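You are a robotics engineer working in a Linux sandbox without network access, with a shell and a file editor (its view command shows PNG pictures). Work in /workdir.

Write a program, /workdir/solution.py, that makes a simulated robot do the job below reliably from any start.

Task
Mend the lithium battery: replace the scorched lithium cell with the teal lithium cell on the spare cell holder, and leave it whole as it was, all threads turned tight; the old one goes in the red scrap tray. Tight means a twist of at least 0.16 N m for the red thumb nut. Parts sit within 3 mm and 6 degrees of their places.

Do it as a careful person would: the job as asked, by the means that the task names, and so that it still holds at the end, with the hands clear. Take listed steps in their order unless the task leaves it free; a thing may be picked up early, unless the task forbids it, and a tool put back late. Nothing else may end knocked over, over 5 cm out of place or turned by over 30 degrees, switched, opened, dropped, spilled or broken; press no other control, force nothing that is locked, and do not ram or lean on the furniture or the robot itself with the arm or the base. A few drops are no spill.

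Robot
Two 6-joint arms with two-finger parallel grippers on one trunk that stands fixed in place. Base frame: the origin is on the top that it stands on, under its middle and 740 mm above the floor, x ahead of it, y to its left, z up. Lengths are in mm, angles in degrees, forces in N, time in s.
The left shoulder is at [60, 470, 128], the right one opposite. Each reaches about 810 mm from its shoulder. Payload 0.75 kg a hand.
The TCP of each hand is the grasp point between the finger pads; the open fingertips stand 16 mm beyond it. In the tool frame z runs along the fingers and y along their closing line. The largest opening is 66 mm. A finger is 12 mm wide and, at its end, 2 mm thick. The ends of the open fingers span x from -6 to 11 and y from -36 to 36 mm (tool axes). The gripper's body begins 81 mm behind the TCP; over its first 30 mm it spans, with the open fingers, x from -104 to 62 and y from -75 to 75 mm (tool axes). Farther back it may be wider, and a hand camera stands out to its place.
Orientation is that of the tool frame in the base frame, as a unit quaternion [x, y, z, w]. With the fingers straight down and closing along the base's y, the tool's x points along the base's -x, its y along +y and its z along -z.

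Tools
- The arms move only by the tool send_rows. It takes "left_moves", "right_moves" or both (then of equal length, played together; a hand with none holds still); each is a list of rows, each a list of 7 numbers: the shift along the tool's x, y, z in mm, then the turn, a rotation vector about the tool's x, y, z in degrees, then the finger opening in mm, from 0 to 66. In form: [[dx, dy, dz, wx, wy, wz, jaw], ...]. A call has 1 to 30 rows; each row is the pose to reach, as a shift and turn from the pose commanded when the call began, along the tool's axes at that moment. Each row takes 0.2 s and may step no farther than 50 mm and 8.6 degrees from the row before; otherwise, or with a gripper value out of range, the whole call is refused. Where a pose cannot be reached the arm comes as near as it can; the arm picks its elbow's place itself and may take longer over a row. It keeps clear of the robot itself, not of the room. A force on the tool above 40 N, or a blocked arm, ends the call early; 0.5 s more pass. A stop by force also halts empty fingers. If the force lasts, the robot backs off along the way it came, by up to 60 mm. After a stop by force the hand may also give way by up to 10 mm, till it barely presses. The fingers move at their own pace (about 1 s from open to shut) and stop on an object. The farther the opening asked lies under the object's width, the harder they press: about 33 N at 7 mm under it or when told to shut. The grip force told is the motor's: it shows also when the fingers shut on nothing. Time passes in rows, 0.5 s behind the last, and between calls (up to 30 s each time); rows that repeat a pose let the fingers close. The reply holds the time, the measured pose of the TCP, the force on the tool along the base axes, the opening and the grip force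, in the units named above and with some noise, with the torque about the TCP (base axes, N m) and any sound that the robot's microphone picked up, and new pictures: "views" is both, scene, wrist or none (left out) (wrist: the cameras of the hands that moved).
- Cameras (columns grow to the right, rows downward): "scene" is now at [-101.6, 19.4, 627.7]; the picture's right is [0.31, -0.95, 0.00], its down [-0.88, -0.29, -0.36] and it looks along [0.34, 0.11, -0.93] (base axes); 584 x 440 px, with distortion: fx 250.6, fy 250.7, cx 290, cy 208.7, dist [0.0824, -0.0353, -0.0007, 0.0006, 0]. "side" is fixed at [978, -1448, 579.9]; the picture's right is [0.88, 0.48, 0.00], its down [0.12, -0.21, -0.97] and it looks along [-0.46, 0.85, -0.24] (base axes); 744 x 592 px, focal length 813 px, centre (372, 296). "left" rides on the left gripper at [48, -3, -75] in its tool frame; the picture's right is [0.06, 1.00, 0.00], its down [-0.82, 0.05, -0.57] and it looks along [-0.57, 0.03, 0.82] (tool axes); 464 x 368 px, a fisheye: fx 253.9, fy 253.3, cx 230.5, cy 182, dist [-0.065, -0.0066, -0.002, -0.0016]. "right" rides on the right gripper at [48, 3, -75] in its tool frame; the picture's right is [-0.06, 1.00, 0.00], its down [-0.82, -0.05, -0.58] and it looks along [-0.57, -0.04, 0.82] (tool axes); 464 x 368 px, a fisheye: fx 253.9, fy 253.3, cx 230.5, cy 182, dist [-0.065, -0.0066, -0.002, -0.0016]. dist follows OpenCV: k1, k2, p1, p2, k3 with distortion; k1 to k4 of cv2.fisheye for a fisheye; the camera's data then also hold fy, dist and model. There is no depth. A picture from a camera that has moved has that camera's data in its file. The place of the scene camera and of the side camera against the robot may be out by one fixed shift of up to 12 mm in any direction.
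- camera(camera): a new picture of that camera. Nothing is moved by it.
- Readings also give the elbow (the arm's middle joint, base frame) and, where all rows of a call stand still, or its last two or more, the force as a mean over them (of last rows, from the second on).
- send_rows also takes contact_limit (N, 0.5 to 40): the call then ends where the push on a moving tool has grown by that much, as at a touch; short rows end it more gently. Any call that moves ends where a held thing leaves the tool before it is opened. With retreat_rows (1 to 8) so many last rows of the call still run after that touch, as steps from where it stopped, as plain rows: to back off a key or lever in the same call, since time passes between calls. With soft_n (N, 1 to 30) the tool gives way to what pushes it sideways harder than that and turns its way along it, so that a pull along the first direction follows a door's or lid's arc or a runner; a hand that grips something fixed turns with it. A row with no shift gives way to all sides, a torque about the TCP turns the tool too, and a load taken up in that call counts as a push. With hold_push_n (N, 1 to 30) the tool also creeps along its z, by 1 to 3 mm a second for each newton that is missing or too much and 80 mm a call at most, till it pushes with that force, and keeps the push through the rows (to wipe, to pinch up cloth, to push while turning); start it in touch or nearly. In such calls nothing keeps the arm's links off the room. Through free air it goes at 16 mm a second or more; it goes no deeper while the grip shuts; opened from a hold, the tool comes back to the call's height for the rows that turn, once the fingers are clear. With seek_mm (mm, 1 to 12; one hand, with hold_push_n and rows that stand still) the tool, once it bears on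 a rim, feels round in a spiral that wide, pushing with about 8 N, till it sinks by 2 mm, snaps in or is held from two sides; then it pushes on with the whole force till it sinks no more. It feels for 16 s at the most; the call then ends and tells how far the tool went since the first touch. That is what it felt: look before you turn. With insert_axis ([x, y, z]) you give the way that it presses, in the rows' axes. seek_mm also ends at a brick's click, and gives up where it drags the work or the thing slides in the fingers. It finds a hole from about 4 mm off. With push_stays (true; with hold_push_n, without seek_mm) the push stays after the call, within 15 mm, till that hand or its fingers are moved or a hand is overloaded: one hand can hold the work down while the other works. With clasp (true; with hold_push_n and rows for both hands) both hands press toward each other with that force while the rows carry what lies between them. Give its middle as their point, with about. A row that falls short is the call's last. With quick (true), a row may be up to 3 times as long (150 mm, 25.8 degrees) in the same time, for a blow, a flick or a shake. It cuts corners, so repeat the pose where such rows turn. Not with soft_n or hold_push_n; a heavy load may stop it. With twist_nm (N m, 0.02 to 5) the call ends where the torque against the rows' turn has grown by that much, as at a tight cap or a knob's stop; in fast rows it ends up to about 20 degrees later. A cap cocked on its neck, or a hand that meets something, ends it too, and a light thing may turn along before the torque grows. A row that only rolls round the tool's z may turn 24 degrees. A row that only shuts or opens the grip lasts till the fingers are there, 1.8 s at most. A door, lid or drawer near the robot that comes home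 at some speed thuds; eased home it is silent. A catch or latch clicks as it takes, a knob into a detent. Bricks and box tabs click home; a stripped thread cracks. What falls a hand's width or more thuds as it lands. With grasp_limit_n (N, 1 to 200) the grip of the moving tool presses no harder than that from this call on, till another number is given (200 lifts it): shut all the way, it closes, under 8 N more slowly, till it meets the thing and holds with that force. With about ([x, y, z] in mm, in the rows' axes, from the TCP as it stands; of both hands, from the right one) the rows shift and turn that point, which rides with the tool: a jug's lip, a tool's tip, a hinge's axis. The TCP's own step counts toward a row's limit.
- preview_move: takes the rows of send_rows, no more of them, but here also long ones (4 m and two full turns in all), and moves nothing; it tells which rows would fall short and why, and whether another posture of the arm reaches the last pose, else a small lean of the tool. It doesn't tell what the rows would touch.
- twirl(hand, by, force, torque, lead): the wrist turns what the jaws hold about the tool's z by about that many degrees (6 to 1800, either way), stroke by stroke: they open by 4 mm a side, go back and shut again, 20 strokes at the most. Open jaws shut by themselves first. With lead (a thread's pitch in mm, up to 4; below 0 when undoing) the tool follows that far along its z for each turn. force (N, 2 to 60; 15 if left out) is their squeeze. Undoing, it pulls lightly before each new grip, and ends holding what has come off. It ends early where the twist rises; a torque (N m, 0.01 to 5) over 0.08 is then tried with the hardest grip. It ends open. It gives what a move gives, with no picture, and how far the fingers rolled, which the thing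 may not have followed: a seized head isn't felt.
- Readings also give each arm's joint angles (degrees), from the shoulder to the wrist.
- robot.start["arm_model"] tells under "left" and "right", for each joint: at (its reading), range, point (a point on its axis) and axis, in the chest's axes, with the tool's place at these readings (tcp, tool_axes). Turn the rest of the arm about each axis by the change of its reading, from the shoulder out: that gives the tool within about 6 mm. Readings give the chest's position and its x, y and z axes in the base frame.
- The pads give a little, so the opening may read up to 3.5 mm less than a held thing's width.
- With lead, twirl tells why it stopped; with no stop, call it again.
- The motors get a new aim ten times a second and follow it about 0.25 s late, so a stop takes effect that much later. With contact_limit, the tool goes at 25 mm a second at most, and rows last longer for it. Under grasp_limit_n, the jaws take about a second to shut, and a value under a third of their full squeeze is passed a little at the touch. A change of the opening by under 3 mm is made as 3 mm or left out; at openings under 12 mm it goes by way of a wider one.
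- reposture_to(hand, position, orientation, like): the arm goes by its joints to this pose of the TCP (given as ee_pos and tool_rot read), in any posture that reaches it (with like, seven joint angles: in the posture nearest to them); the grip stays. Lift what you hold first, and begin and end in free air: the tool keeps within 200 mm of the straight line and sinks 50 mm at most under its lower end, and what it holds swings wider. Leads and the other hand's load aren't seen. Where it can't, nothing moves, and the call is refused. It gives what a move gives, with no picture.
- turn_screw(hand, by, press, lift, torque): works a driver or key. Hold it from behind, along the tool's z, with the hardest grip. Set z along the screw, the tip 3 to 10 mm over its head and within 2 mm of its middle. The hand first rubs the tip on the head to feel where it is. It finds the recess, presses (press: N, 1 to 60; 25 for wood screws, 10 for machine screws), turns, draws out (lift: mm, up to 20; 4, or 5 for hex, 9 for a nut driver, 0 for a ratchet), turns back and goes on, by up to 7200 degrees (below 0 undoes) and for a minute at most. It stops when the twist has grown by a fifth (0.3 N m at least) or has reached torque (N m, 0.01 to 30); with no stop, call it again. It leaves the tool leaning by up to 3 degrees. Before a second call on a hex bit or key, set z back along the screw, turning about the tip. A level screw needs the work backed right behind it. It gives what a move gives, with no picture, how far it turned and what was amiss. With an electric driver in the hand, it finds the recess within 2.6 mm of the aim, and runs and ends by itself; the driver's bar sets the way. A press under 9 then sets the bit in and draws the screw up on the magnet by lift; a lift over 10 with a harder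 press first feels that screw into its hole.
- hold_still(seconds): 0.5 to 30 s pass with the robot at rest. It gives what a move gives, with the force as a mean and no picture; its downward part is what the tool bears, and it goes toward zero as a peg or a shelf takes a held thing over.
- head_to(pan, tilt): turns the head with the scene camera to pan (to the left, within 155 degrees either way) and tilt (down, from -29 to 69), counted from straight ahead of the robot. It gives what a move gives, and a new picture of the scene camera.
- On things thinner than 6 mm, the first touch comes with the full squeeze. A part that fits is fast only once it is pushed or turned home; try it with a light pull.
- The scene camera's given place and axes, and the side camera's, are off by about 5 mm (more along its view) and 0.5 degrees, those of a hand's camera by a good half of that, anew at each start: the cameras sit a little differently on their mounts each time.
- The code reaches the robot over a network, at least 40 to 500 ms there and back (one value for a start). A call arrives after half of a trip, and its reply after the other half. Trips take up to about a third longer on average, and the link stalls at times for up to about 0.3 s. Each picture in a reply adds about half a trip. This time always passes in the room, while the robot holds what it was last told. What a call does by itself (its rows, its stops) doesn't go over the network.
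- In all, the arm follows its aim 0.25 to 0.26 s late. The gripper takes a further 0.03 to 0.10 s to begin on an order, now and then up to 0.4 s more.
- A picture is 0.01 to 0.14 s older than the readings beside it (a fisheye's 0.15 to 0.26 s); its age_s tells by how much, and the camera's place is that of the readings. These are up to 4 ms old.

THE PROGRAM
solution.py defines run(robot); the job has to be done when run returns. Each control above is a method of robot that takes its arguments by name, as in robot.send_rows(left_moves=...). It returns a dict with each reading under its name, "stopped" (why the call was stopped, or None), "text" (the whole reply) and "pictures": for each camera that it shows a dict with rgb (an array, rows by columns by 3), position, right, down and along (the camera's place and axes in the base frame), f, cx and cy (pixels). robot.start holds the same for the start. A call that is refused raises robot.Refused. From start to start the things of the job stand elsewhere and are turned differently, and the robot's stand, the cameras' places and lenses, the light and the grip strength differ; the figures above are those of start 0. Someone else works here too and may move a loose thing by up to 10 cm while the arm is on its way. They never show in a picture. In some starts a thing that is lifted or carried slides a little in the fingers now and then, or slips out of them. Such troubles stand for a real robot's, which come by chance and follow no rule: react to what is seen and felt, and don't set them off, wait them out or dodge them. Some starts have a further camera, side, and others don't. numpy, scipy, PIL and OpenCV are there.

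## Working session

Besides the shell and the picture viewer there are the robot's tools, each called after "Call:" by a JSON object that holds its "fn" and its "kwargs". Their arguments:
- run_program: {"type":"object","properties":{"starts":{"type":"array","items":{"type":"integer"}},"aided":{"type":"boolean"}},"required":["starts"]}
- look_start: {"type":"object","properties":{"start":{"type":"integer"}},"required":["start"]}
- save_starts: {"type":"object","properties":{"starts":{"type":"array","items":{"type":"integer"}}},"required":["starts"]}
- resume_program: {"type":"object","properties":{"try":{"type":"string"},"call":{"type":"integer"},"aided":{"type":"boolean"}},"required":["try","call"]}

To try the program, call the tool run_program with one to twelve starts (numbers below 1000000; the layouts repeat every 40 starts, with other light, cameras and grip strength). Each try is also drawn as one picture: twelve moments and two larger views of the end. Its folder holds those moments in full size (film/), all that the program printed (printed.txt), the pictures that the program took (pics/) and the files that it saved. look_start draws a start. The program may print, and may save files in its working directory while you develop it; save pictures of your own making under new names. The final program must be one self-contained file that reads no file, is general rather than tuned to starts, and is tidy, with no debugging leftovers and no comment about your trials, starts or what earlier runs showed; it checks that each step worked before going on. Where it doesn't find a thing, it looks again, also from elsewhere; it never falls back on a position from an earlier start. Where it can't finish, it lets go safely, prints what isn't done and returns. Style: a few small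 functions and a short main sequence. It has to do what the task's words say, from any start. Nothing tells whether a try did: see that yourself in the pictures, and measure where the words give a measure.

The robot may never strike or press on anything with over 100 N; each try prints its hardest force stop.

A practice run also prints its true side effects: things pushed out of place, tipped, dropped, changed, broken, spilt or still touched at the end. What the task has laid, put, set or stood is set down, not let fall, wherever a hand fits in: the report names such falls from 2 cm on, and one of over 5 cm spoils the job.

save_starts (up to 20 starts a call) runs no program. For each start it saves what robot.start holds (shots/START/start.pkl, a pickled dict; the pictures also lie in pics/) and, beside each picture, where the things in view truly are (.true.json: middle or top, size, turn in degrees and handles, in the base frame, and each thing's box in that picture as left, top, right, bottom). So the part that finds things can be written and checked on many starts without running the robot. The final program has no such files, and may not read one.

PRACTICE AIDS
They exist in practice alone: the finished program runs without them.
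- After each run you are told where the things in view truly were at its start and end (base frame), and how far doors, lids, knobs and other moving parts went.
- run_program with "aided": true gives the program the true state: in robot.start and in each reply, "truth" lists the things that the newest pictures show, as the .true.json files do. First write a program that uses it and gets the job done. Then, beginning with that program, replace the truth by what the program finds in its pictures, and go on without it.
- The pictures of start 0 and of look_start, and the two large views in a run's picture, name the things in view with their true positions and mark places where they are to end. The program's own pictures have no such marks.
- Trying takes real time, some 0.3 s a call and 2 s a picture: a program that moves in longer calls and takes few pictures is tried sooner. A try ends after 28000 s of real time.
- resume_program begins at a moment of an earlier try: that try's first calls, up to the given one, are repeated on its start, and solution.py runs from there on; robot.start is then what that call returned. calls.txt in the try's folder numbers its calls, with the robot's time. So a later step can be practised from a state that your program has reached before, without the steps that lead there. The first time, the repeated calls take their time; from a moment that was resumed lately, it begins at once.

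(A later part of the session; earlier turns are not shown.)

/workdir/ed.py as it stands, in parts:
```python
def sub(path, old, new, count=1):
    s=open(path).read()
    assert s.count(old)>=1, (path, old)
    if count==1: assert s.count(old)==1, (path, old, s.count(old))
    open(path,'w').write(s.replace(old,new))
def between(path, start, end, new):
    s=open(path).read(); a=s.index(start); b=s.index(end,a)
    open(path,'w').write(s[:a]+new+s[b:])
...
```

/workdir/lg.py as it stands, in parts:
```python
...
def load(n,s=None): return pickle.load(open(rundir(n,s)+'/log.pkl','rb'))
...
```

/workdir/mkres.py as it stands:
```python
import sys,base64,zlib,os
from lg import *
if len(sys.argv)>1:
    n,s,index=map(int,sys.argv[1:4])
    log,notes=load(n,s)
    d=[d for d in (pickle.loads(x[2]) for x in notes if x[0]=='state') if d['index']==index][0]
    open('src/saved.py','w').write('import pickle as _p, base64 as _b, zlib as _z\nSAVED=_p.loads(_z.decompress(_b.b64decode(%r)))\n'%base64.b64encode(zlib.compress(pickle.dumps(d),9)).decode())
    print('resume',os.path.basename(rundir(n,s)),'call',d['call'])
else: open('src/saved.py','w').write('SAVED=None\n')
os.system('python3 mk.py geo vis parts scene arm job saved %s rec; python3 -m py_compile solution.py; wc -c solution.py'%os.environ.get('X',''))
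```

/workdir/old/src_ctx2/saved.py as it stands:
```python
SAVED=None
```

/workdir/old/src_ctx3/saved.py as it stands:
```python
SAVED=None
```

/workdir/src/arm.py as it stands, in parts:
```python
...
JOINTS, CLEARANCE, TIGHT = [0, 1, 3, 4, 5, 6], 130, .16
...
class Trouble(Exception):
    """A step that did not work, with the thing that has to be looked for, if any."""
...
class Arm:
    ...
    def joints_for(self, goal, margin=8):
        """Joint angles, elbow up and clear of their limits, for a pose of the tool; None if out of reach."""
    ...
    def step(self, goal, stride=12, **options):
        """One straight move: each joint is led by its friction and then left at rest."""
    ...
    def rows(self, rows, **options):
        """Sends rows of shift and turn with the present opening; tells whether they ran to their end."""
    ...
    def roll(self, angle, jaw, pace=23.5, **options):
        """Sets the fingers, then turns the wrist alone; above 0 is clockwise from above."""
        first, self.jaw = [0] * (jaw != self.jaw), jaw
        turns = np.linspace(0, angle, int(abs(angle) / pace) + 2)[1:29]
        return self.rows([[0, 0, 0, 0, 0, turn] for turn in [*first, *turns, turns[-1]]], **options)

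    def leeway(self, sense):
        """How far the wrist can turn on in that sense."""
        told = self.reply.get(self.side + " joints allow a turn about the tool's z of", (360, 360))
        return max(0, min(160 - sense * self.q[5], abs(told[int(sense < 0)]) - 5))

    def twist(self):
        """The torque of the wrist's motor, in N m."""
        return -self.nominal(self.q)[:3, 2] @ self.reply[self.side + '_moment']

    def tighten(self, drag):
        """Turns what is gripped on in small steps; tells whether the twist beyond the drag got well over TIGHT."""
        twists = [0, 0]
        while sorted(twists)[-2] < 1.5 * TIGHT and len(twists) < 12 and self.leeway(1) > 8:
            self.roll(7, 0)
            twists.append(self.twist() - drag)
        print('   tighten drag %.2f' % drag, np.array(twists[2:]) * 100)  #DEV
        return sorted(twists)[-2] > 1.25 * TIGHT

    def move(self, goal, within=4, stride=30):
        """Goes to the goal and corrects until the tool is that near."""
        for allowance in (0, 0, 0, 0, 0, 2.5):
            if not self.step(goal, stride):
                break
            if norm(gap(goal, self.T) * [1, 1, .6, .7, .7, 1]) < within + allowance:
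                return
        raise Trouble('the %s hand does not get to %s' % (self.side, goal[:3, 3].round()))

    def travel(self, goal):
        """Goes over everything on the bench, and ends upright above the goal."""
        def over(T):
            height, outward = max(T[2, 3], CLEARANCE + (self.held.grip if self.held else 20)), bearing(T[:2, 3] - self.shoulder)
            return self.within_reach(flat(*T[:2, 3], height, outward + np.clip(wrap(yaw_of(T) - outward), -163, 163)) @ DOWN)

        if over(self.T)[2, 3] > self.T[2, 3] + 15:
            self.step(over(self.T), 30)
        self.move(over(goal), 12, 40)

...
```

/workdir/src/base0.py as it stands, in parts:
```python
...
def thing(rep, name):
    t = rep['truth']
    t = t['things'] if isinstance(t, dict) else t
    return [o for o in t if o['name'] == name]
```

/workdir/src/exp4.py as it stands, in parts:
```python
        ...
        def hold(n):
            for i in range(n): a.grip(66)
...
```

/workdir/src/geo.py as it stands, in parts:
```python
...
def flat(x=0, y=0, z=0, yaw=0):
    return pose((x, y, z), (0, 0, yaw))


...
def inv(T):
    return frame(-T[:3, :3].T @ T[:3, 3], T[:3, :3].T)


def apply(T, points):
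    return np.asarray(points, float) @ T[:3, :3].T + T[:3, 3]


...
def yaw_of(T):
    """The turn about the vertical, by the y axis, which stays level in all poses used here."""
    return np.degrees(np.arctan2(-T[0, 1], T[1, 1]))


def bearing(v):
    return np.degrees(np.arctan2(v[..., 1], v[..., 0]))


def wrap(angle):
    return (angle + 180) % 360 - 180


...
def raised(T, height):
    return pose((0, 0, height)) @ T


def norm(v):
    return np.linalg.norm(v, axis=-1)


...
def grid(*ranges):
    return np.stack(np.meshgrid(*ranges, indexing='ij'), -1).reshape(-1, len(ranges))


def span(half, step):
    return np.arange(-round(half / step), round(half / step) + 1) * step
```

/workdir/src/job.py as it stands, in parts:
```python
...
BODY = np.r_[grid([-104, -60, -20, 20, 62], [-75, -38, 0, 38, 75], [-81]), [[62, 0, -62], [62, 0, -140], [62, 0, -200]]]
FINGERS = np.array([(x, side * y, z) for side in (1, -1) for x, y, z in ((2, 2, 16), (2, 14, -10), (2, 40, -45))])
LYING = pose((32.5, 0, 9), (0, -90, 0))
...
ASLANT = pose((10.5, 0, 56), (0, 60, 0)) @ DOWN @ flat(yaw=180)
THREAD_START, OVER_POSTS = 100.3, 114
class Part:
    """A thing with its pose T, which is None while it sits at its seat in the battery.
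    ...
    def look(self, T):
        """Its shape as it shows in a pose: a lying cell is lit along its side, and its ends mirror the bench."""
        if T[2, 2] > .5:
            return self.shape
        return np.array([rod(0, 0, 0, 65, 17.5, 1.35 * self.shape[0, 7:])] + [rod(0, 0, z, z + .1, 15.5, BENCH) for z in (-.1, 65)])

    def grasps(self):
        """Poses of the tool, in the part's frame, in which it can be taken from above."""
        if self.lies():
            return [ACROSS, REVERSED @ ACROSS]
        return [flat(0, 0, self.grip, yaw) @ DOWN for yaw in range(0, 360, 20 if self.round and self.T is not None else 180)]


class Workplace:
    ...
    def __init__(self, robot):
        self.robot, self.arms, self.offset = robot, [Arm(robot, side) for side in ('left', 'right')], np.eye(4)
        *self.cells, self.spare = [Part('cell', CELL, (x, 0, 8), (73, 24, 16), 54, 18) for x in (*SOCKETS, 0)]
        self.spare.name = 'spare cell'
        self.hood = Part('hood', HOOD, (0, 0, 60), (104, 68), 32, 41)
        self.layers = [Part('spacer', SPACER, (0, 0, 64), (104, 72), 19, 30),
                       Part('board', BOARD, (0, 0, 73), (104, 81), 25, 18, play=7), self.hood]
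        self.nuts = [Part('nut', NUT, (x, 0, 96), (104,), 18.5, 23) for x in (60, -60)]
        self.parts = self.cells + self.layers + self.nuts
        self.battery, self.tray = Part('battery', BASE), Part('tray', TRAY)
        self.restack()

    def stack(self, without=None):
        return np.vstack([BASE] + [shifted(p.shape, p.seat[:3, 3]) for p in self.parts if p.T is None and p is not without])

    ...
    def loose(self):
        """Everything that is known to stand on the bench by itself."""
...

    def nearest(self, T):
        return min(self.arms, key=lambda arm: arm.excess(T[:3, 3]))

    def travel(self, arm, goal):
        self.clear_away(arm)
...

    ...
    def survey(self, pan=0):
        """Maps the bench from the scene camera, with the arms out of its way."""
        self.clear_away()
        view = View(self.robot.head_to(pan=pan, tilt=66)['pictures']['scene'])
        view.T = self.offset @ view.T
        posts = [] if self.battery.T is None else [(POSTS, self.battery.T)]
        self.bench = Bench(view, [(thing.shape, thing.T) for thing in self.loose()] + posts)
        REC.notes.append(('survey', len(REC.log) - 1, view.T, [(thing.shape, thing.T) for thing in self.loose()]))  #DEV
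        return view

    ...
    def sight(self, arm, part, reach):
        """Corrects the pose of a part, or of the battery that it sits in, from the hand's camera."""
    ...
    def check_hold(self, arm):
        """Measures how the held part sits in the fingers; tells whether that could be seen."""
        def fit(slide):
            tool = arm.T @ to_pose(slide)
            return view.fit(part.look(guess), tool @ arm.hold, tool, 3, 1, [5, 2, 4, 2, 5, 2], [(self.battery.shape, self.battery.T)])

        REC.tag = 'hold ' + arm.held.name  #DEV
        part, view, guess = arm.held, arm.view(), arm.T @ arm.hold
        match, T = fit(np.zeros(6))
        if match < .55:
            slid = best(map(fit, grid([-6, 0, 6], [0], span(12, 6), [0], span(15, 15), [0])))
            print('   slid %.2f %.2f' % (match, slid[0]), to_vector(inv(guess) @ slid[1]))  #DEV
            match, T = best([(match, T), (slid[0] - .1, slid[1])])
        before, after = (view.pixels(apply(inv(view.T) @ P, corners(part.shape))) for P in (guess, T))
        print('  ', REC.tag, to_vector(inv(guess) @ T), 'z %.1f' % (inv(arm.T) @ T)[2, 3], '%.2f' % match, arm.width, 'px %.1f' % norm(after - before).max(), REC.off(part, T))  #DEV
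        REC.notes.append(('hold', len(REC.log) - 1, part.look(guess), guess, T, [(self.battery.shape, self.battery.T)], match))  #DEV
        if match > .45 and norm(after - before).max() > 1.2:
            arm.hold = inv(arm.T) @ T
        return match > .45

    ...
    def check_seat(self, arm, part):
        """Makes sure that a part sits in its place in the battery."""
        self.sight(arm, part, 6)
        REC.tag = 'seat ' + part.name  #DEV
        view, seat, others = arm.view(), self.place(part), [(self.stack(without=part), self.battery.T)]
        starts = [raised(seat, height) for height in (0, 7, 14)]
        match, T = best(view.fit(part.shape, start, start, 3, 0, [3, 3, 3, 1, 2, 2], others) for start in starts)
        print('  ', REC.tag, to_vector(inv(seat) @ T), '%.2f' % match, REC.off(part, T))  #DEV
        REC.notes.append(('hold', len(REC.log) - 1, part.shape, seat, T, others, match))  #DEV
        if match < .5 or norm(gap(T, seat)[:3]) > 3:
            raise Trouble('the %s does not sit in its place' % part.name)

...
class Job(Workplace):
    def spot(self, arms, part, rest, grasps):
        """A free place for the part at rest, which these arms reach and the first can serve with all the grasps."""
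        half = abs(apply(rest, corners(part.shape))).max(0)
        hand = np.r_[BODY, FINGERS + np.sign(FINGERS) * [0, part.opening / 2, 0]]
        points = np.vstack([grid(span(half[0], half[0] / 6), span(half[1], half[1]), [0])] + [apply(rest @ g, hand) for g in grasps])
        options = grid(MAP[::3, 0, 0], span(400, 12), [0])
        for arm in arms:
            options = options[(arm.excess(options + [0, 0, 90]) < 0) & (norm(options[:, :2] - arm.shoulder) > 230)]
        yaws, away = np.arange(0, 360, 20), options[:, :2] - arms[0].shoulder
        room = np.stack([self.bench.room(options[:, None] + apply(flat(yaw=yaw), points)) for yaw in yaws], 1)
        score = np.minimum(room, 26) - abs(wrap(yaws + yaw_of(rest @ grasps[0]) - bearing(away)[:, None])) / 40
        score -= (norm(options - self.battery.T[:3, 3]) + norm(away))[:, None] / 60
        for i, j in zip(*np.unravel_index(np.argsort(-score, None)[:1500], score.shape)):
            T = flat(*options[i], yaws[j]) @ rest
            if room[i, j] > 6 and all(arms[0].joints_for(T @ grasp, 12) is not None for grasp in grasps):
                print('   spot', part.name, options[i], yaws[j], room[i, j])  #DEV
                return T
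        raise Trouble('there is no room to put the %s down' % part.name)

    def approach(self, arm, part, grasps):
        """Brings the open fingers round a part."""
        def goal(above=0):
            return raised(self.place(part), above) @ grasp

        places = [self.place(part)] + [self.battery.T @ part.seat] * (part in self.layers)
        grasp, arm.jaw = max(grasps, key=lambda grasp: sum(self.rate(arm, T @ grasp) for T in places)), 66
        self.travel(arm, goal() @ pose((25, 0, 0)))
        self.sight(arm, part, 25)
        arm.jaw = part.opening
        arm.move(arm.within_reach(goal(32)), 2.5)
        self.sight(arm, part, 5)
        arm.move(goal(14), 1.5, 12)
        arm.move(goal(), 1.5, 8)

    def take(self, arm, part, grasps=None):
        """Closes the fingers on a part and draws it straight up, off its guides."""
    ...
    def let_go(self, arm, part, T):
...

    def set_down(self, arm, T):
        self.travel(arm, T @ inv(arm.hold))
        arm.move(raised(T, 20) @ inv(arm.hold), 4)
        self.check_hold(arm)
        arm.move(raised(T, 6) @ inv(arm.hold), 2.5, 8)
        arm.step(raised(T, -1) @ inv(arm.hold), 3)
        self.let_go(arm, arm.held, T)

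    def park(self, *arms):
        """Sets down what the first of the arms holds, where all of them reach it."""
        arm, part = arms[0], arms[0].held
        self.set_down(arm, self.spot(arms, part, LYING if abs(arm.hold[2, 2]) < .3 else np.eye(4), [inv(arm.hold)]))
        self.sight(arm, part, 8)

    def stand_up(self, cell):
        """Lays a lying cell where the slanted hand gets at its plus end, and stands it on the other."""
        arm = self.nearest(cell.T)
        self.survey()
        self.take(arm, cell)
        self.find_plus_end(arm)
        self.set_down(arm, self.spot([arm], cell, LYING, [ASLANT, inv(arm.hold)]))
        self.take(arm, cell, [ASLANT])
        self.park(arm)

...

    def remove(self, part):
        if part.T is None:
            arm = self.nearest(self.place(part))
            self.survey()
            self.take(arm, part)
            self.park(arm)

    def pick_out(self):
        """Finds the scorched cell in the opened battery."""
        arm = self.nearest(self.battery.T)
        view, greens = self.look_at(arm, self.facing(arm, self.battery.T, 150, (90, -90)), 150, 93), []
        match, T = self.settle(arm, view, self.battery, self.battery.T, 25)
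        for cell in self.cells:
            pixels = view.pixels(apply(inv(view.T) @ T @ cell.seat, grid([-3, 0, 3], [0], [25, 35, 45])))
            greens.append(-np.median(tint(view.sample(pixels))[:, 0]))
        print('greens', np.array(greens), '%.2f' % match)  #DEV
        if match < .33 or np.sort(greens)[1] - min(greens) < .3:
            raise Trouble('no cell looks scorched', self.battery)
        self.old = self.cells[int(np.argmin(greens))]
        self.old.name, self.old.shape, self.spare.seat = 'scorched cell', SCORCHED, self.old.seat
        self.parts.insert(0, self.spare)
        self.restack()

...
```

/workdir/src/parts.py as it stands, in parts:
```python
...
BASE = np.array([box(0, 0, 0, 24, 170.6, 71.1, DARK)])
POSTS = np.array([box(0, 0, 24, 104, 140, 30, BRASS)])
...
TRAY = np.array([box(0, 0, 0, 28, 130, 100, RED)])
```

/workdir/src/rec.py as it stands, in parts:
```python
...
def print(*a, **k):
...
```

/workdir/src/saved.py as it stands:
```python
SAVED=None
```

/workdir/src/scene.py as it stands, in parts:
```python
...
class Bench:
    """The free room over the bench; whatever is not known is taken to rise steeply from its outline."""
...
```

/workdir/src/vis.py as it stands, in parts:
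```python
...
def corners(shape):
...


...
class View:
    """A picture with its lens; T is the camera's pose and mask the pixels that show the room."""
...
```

View /workdir/runs/041_start48/film.png

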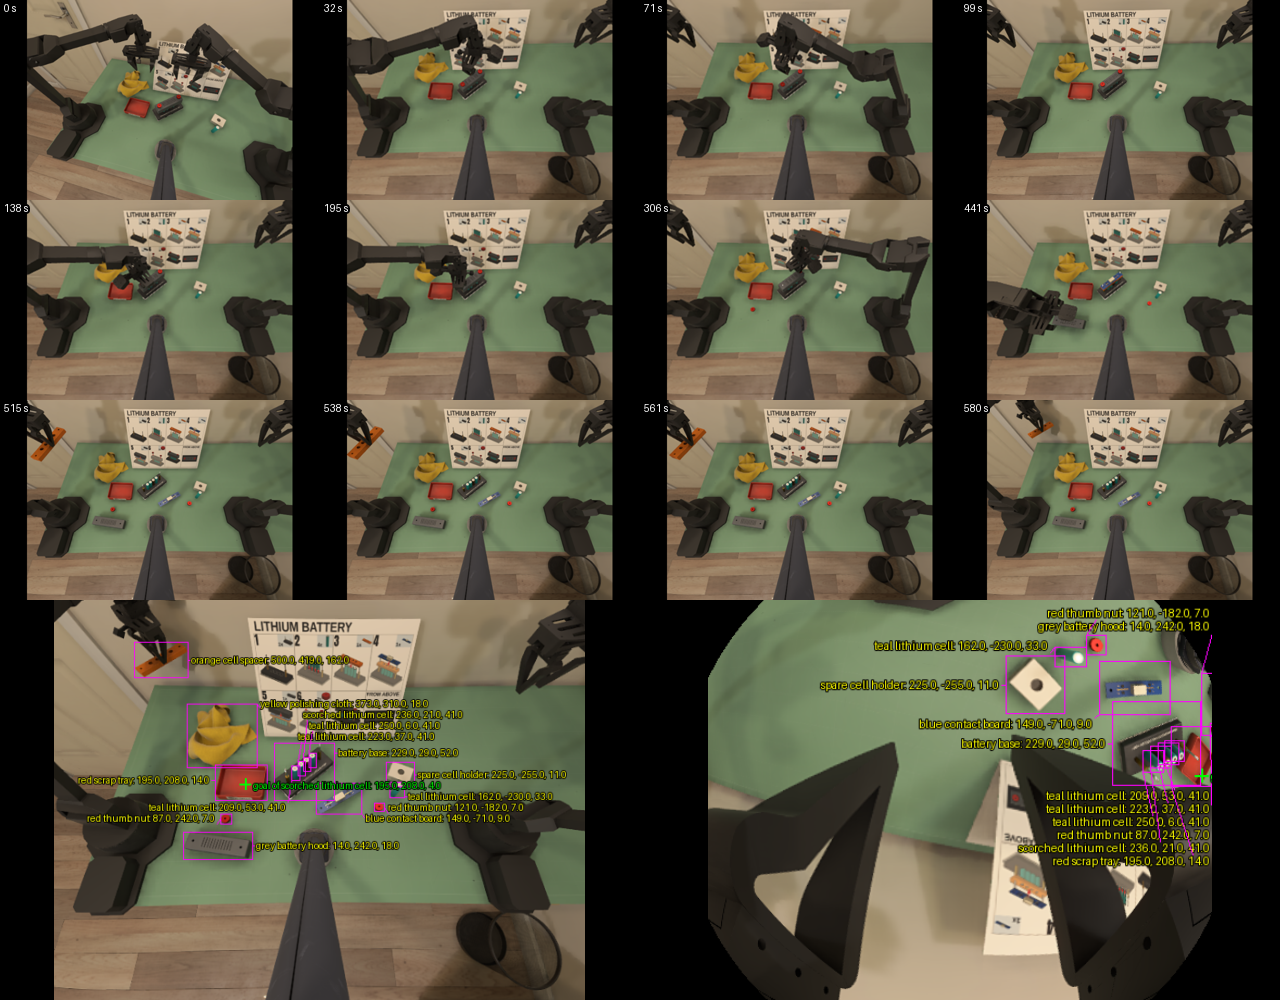

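```bash
cd /workdir && ls *.py; ls runs | sed 's/.*start//' | awk '{print $1%40}' | sort -n | uniq -c | awk '{printf "%s:%s ", $2, $1}'; echo; ls runs | cut -c1-3 | uniq -c | tail -22 | tr '\n' ' '
```

```text
bs.py
calfing2.py
dims.py
ed.py
lg.py
mk.py
mkres.py
mont.py
sc.py
show.py
showtruth.py
solution.py
stats.py
t1.py
t10.py
t11.py
t2.py
t3.py
t30.py
t31.py
t32.py
t33.py
t34.py
t4.py
t40.py
t41.py
t42.py
t43.py
t44.py
t45.py
t5.py
t6.py
t7.py
t8.py
t9.py
tr.py
0:3 1:16 2:3 3:2 4:2 5:3 6:2 7:2 8:1 9:3 10:6 11:1 12:1 13:1 14:1 15:1 16:2 17:6 18:3 19:1 20:5 21:2 22:5 23:2 24:4 28:2 29:3 30:1 35:3 36:14 
      3 021       3 022       8 023      12 024       4 025       6 026      12 027       1 028       1 029       1 030       1 031       1 032       1 033       1 034       1 035       1 036       1 037       1 038       1 039       1 040      12 041       4 042 
```

```bash
cd /workdir && grep -H "^Trouble" runs/04[01]_*/debug.txt | sed 's/runs.//; s/.debug.txt:Trouble://' | uniq -c; grep -H "slipped" runs/0[23]*/debug.txt | sed 's/runs.//; s/.debug.txt:Trouble://' | uniq -c; cat ed.py; cat mk.py
```

```text
      1 041_start41 the left hand does not get to [223. 141.  48.]
     10 041_start48 the left hand does not get to [543. 396. 149.]
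      1 041_start57 the hood is not where it was
      1 041_start58 the battery is not where it was
      1 026_start60 the spare cell has slipped out of the fingers
      1 026_start97 the spare cell has slipped out of the fingers
      2 037_start41 the hood has slipped out of the fingers
def sub(path, old, new, count=1):
    s=open(path).read()
    assert s.count(old)>=1, (path, old)
    if count==1: assert s.count(old)==1, (path, old, s.count(old))
    open(path,'w').write(s.replace(old,new))
def between(path, start, end, new):
    s=open(path).read(); a=s.index(start); b=s.index(end,a)
    open(path,'w').write(s[:a]+new+s[b:])
G,V,P,S,A,J=['/workdir/src/%s.py'%n for n in 'geo vis parts scene arm job'.split()]
import sys,re
args=[a for a in sys.argv[1:] if a!='-final']; out=''
for f in args:
    s=open('/workdir/src/'+f+'.py').read()
    out+=re.sub(r'(?m)^from \w+ import \*\n','',s)
if '-final' in sys.argv: out=''.join(l for l in out.splitlines(True) if '#DEV' not in l).rstrip()+'\n'
open('/workdir/solution.py','w').write(out)
```

```bash
cd /workdir && cp -r src old/src_ctx5 && python3 - <<'E'
from ed import *
between(J,"    def spot(self, arms","    def approach(",'''    def spot(self, arms, part, rest, grasps):
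        """Score and pose of a free place for the part, which these arms reach and the first serves with all the grasps."""
        half = abs(apply(rest, corners(part.shape))).max(0)
        hand = np.r_[BODY, FINGERS + np.sign(FINGERS) * [0, part.opening / 2, 0]]
        points = np.vstack([grid(span(half[0], half[0] / 6), span(half[1], half[1]), [0])] + [apply(rest @ g, hand) for g in grasps])
        options = grid(range(-140, 370, 12), span(400, 12), [0])
        for arm in arms:
            options = options[(arm.excess(options + [0, 0, 90]) < 0) & (norm(options[:, :2] - arm.shoulder) > 230)]
        for place in self.shunned:
            options = options[norm(options - place) > 60]
        yaws, away = np.arange(0, 360, 20), options[:, :2] - arms[0].shoulder
        room = np.stack([self.bench.room(options[:, None] + apply(flat(yaw=yaw), points)) for yaw in yaws], 1)
        score = np.minimum(room, 26) - abs(wrap(yaws + yaw_of(rest @ grasps[0]) - bearing(away)[:, None])) / 40
        score -= (norm(options - self.battery.T[:3, 3]) + norm(away))[:, None] / 60
        for i, j in zip(*np.unravel_index(np.argsort(-score, None)[:1500], score.shape)):
            T = flat(*options[i], yaws[j]) @ rest
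            if room[i, j] > 6 and all(arms[0].joints_for(T @ grasp, 12) is not None for grasp in grasps):
                print('   spot', part.name, arms[0].side, options[i], yaws[j], room[i, j], '%.1f' % score[i, j])  #DEV
                return score[i, j], T
        return -99, None

''')
between(J,"    def set_down(","    def stand_up(",'''    def set_down(self, arm, T):
        """Puts what an arm holds into a pose on the bench; a place where that fails is not tried again."""
        if T is None:
            raise Trouble('there is no room to put the %s down' % arm.held.name)
        self.shunned.append(T[:3, 3])
        self.travel(arm, T @ inv(arm.hold))
        arm.move(raised(T, 20) @ inv(arm.hold), 4)
        self.check_hold(arm)
        arm.move(raised(T, 6) @ inv(arm.hold), 2.5, 8)
        arm.step(raised(T, -1) @ inv(arm.hold), 3)
        self.let_go(arm, arm.held, T)
        self.shunned.pop()

    def park(self, *arms):
        """Sets down what the first of the arms holds, where all of them reach it."""
        arm, part = arms[0], arms[0].held
        self.set_down(arm, self.spot(arms, part, LYING if abs(arm.hold[2, 2]) < .3 else np.eye(4), [inv(arm.hold)])[1])
        self.sight(arm, part, 8)

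''')
sub(J,"self.spot([arm], cell, LYING, [ASLANT, inv(arm.hold)]))","self.spot([arm], cell, LYING, [ASLANT, inv(arm.hold)])[1])")
between(J,"    def remove(self, part):","    def pick_out",'''    def remove(self, part):
        """Takes a part off the battery, with the arm that has the best reach and room for it."""
        def merit(arm):
            excess = arm.excess(self.place(part)[:3, 3] * [1, 1, 0] + [0, 0, OVER_POSTS + 28])
            return -999 - excess if excess > 0 else self.spot([arm], part, np.eye(4), part.grasps()[:1])[0] - excess / 10

        if part.T is None:
            self.survey()
            arm = max(self.arms, key=merit)
            self.take(arm, part)
            self.park(arm)

''')
sub(J,"self.battery, self.tray = Part('battery', BASE), Part('tray', TRAY)","self.battery, self.tray, self.shunned = Part('battery', BASE), Part('tray', TRAY), []")
sub(J,"[5, 2, 4, 2, 5, 2], [(self.battery.shape, self.battery.T)])","[5, 2, 4, 2, 5, 2], self.bodies())")
sub(J,"REC.notes.append(('hold', len(REC.log) - 1, part.look(guess), guess, T, [(self.battery.shape, self.battery.T)], match))","REC.notes.append(('hold', len(REC.log) - 1, part.look(guess), guess, T, self.bodies(), match))")
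sub(J,"    def nearest(self, T):","    def bodies(self):\n        return [(thing.shape, thing.T) for thing in self.loose()]\n\n    def nearest(self, T):")
sub(J,"self.bench = Bench(view, [(thing.shape, thing.T) for thing in self.loose()] + posts)","self.bench = Bench(view, self.bodies() + posts)")
sub(J,"        self.sight(arm, part, 6)\n        REC.tag = 'seat '","        self.sight(arm, part, 30 if part in self.nuts else 6)\n        REC.tag = 'seat '")
sub(A,"self.move(over(goal), 12, 40)","self.move(over(goal), 12, 30)")
between(A,"    def tighten(","    def move(",'''    def tighten(self, drag):
        """Turns what is gripped on in small steps; tells whether the twist beyond the drag got well over TIGHT."""
        twists = [0, 0]
        # Bearing down keeps the light battery from turning along.
        self.rows([[0, 0, 5, 0, 0, 0]] * 2)
        while sorted(twists)[-2] < 1.5 * TIGHT and len(twists) < 12 and self.leeway(1) > 8:
            self.roll(7, 0)
            twists.append(self.twist() - drag)
        print('   tighten drag %.2f' % drag, np.array(twists[2:]) * 100, 'Fz %.0f' % self.reply[self.side + '_wrist_force'][2])  #DEV
        self.rows([[0, 0, -5, 0, 0, 0]] * 2)
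        return sorted(twists)[-2] > 1.25 * TIGHT

''')
E
cat > t50.py <<'E'
# offline: parking sequence with each layout's survey picture
import sys; from lg import *
import builtins, job as Jm, arm as Am
from job import *
class R: notes=[]; log=[0]; tag=''
Jm.REC=Am.REC=R
seen=set()
for d in sorted(glob.glob('runs/0[234]*'),reverse=True):
    s=int(d.split('start')[1])%40
    if s in seen: continue
    try: log,notes=pickle.load(open(d+'/log.pkl','rb'))
    except Exception: continue
    sv=[x for x in notes if x[0]=='survey' and len(x[3])==3]
    st=[pickle.loads(x[2]) for x in notes if x[0]=='state']
    if not sv or 'arm_model' not in log[0][2]: continue
    seen.add(s)
    x=sv[0]
    class Rb: start=dict(log[0][2])
    j=Job(Rb)
    for shape,T in x[3]:
        t=j.tray if len(shape)==1 else j.spare if len(shape)==2 else j.battery
        t.T=T
    view=View(pic(log,x[1],'scene'),x[2])
    out=[]
    Jm.print=lambda *a,**k:None
    for part in j.nuts+j.layers[::-1]:
        j.bench=Bench(view,j.bodies()+[(POSTS,j.battery.T)]+[(j.stack(),j.battery.T)])
        res=[]
        for arm in j.arms:
            ex=arm.excess(j.place(part)[:3,3]*[1,1,0]+[0,0,OVER_POSTS+28])
            sc,T=j.spot([arm],part,np.eye(4),part.grasps()[:1]) if ex<0 else (-999,None)
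            res.append((sc-ex/10,sc,ex,arm.side[0],T))
        res.sort(key=lambda r:-r[0]); b=res[0]
        near=min(res,key=lambda r:r[2])
        out.append('%s%s %.0f(%.0f)'%(b[3],'' if near is b else '!',b[1],b[2]))
        if b[4] is None: break
        part.T=b[4]
    print(s,' | '.join(out),flush=True)
E
time python3 t50.py
```

```text
21 l 18(-142) | r 18(-138) | l 18(-85) | l 17(-85) | r! 18(-78)
18 l 18(-123) | r 17(-111) | l 17(-68) | r! 17(-54) | r! 16(-54)
16 l 18(-159) | l! 18(-59) | l 16(-110) | l 15(-110) | l 13(-110)
9 l 18(-184) | l 18(-70) | l 17(-128) | l 17(-128) | l 15(-128)
24 l 18(-112) | r 18(-176) | r 18(-120) | r 18(-120) | r 14(-120)
19 l 19(-201) | l! 18(-83) | l 17(-142) | l 16(-142) | l 13(-142)
17 l 17(-100) | r 18(-146) | r 17(-86) | r 17(-86) | l! 17(-53)
15 l 18(-170) | r 17(-94) | l 18(-122) | l 17(-122) | r! 17(-35)
13 l 19(-190) | l 18(-114) | l 16(-155) | l 15(-155) | l 15(-155)
11 l 19(-156) | l 19(-115) | l 18(-139) | l 17(-139) | l 12(-139)
8 l 18(-145) | r 17(-57) | l 17(-89) | l 14(-89) | r! 17(-31)
1 r 18(-60) | r 18(-180) | r 17(-120) | r 17(-120) | r 16(-120)
29 l 19(-184) | r 17(-97) | l 18(-133) | l 17(-133) | l 16(-133)
23 l 18(-276) | l 16(-185) | l 17(-233) | l 15(-233) | l 12(-233)
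20 l 18(-122) | r 18(-148) | r 18(-91) | r 17(-91) | l! 17(-75)
10 r! 18(-63) | r 18(-127) | r 17(-98) | r 17(-98) | r 16(-98)
7 l 19(-150) | l 18(-81) | l 18(-118) | l 16(-118) | l 11(-118)
6 l 18(-204) | l 18(-84) | l 18(-144) | l 17(-144) | l 13(-144)
5 l 19(-222) | l 18(-107) | l 18(-165) | l 17(-165) | l 13(-165)
4 r 18(-101) | r 18(-221) | r 17(-161) | r 17(-161) | r 15(-161)
0 l 19(-277) | l 17(-180) | l 19(-230) | l 16(-230) | l 14(-230)
30 l 17(-285) | l 16(-227) | l 19(-261) | l 13(-261) | l 11(-261)
14 r 17(-227) | r 17(-303) | r 17(-269) | r 15(-269) | r 13(-269)
3 l 17(-102) | r 18(-120) | r 18(-93) | r 18(-93) | r 16(-93)
2 l 18(-123) | r 18(-110) | l 17(-96) | r! 17(-63) | r! 17(-63)
12 l 18(-162) | r 18(-114) | l 18(-103) | l 18(-103) | l 16(-103)
real	0m54.785s
user	0m51.619s
sys	0m2.349s
```

```bash
cd /workdir && python3 - <<'E'
from ed import *
sub(J,"return -999 - excess if excess > 0 else self.spot([arm], part, np.eye(4), part.grasps()[:1])[0] - excess / 10",
 "room = self.spot([arm], part, np.eye(4), part.grasps()[:1])[0] if excess < 0 else -999\n            return min(room, 8) - excess / 20")
sub('t50.py',"res.append((sc-ex/10,","res.append((min(sc,8)-ex/20,")
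E
python3 t50.py; python3 mkres.py
```

```text
21 l 18(-142) | r 18(-138) | l 18(-85) | l 17(-85) | l 14(-85)
18 l 18(-123) | r 17(-111) | l 17(-68) | l 14(-68) | l 11(-68)
16 l 18(-159) | r 17(-64) | l 18(-110) | l 17(-110) | l 14(-110)
9 l 18(-184) | l 18(-70) | l 17(-128) | l 17(-128) | l 15(-128)
24 l 18(-112) | r 18(-176) | r 18(-120) | r 18(-120) | r 14(-120)
19 l 19(-201) | r 17(-88) | l 17(-142) | l 16(-142) | l 13(-142)
17 l 17(-100) | r 18(-146) | r 17(-86) | r 17(-86) | r 9(-86)
15 l 18(-170) | r 17(-94) | l 18(-122) | l 17(-122) | l 7(-122)
13 l 19(-190) | l 18(-114) | l 16(-155) | l 15(-155) | l 15(-155)
11 l 19(-156) | l 19(-115) | l 18(-139) | l 17(-139) | l 12(-139)
8 l 18(-145) | r 17(-57) | l 17(-89) | l 14(-89) | l 8(-89)
1 r 18(-60) | r 18(-180) | r 17(-120) | r 17(-120) | r 16(-120)
29 l 19(-184) | r 17(-97) | l 18(-133) | l 17(-133) | l 16(-133)
23 l 18(-276) | l 16(-185) | l 17(-233) | l 15(-233) | l 12(-233)
20 l 18(-122) | r 18(-148) | r 18(-91) | r 17(-91) | r 16(-91)
10 l 17(-71) | r 18(-127) | r 18(-98) | r 17(-98) | r 17(-98)
7 l 19(-150) | l 18(-81) | l 18(-118) | l 16(-118) | l 11(-118)
6 l 18(-204) | l 18(-84) | l 18(-144) | l 17(-144) | l 13(-144)
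5 l 19(-222) | l 18(-107) | l 18(-165) | l 17(-165) | l 13(-165)
4 r 18(-101) | r 18(-221) | r 17(-161) | r 17(-161) | r 15(-161)
0 l 19(-277) | l 17(-180) | l 19(-230) | l 16(-230) | l 14(-230)
30 l 17(-285) | l 16(-227) | l 19(-261) | l 13(-261) | l 11(-261)
14 r 17(-227) | r 17(-303) | r 17(-269) | r 15(-269) | r 13(-269)
3 l 17(-102) | r 18(-120) | r 18(-93) | r 18(-93) | r 16(-93)
2 l 18(-123) | r 18(-110) | l 17(-96) | l 13(-96) | l 10(-96)
12 l 18(-162) | r 18(-114) | l 18(-103) | l 18(-103) | l 16(-103)
68336 solution.py
```

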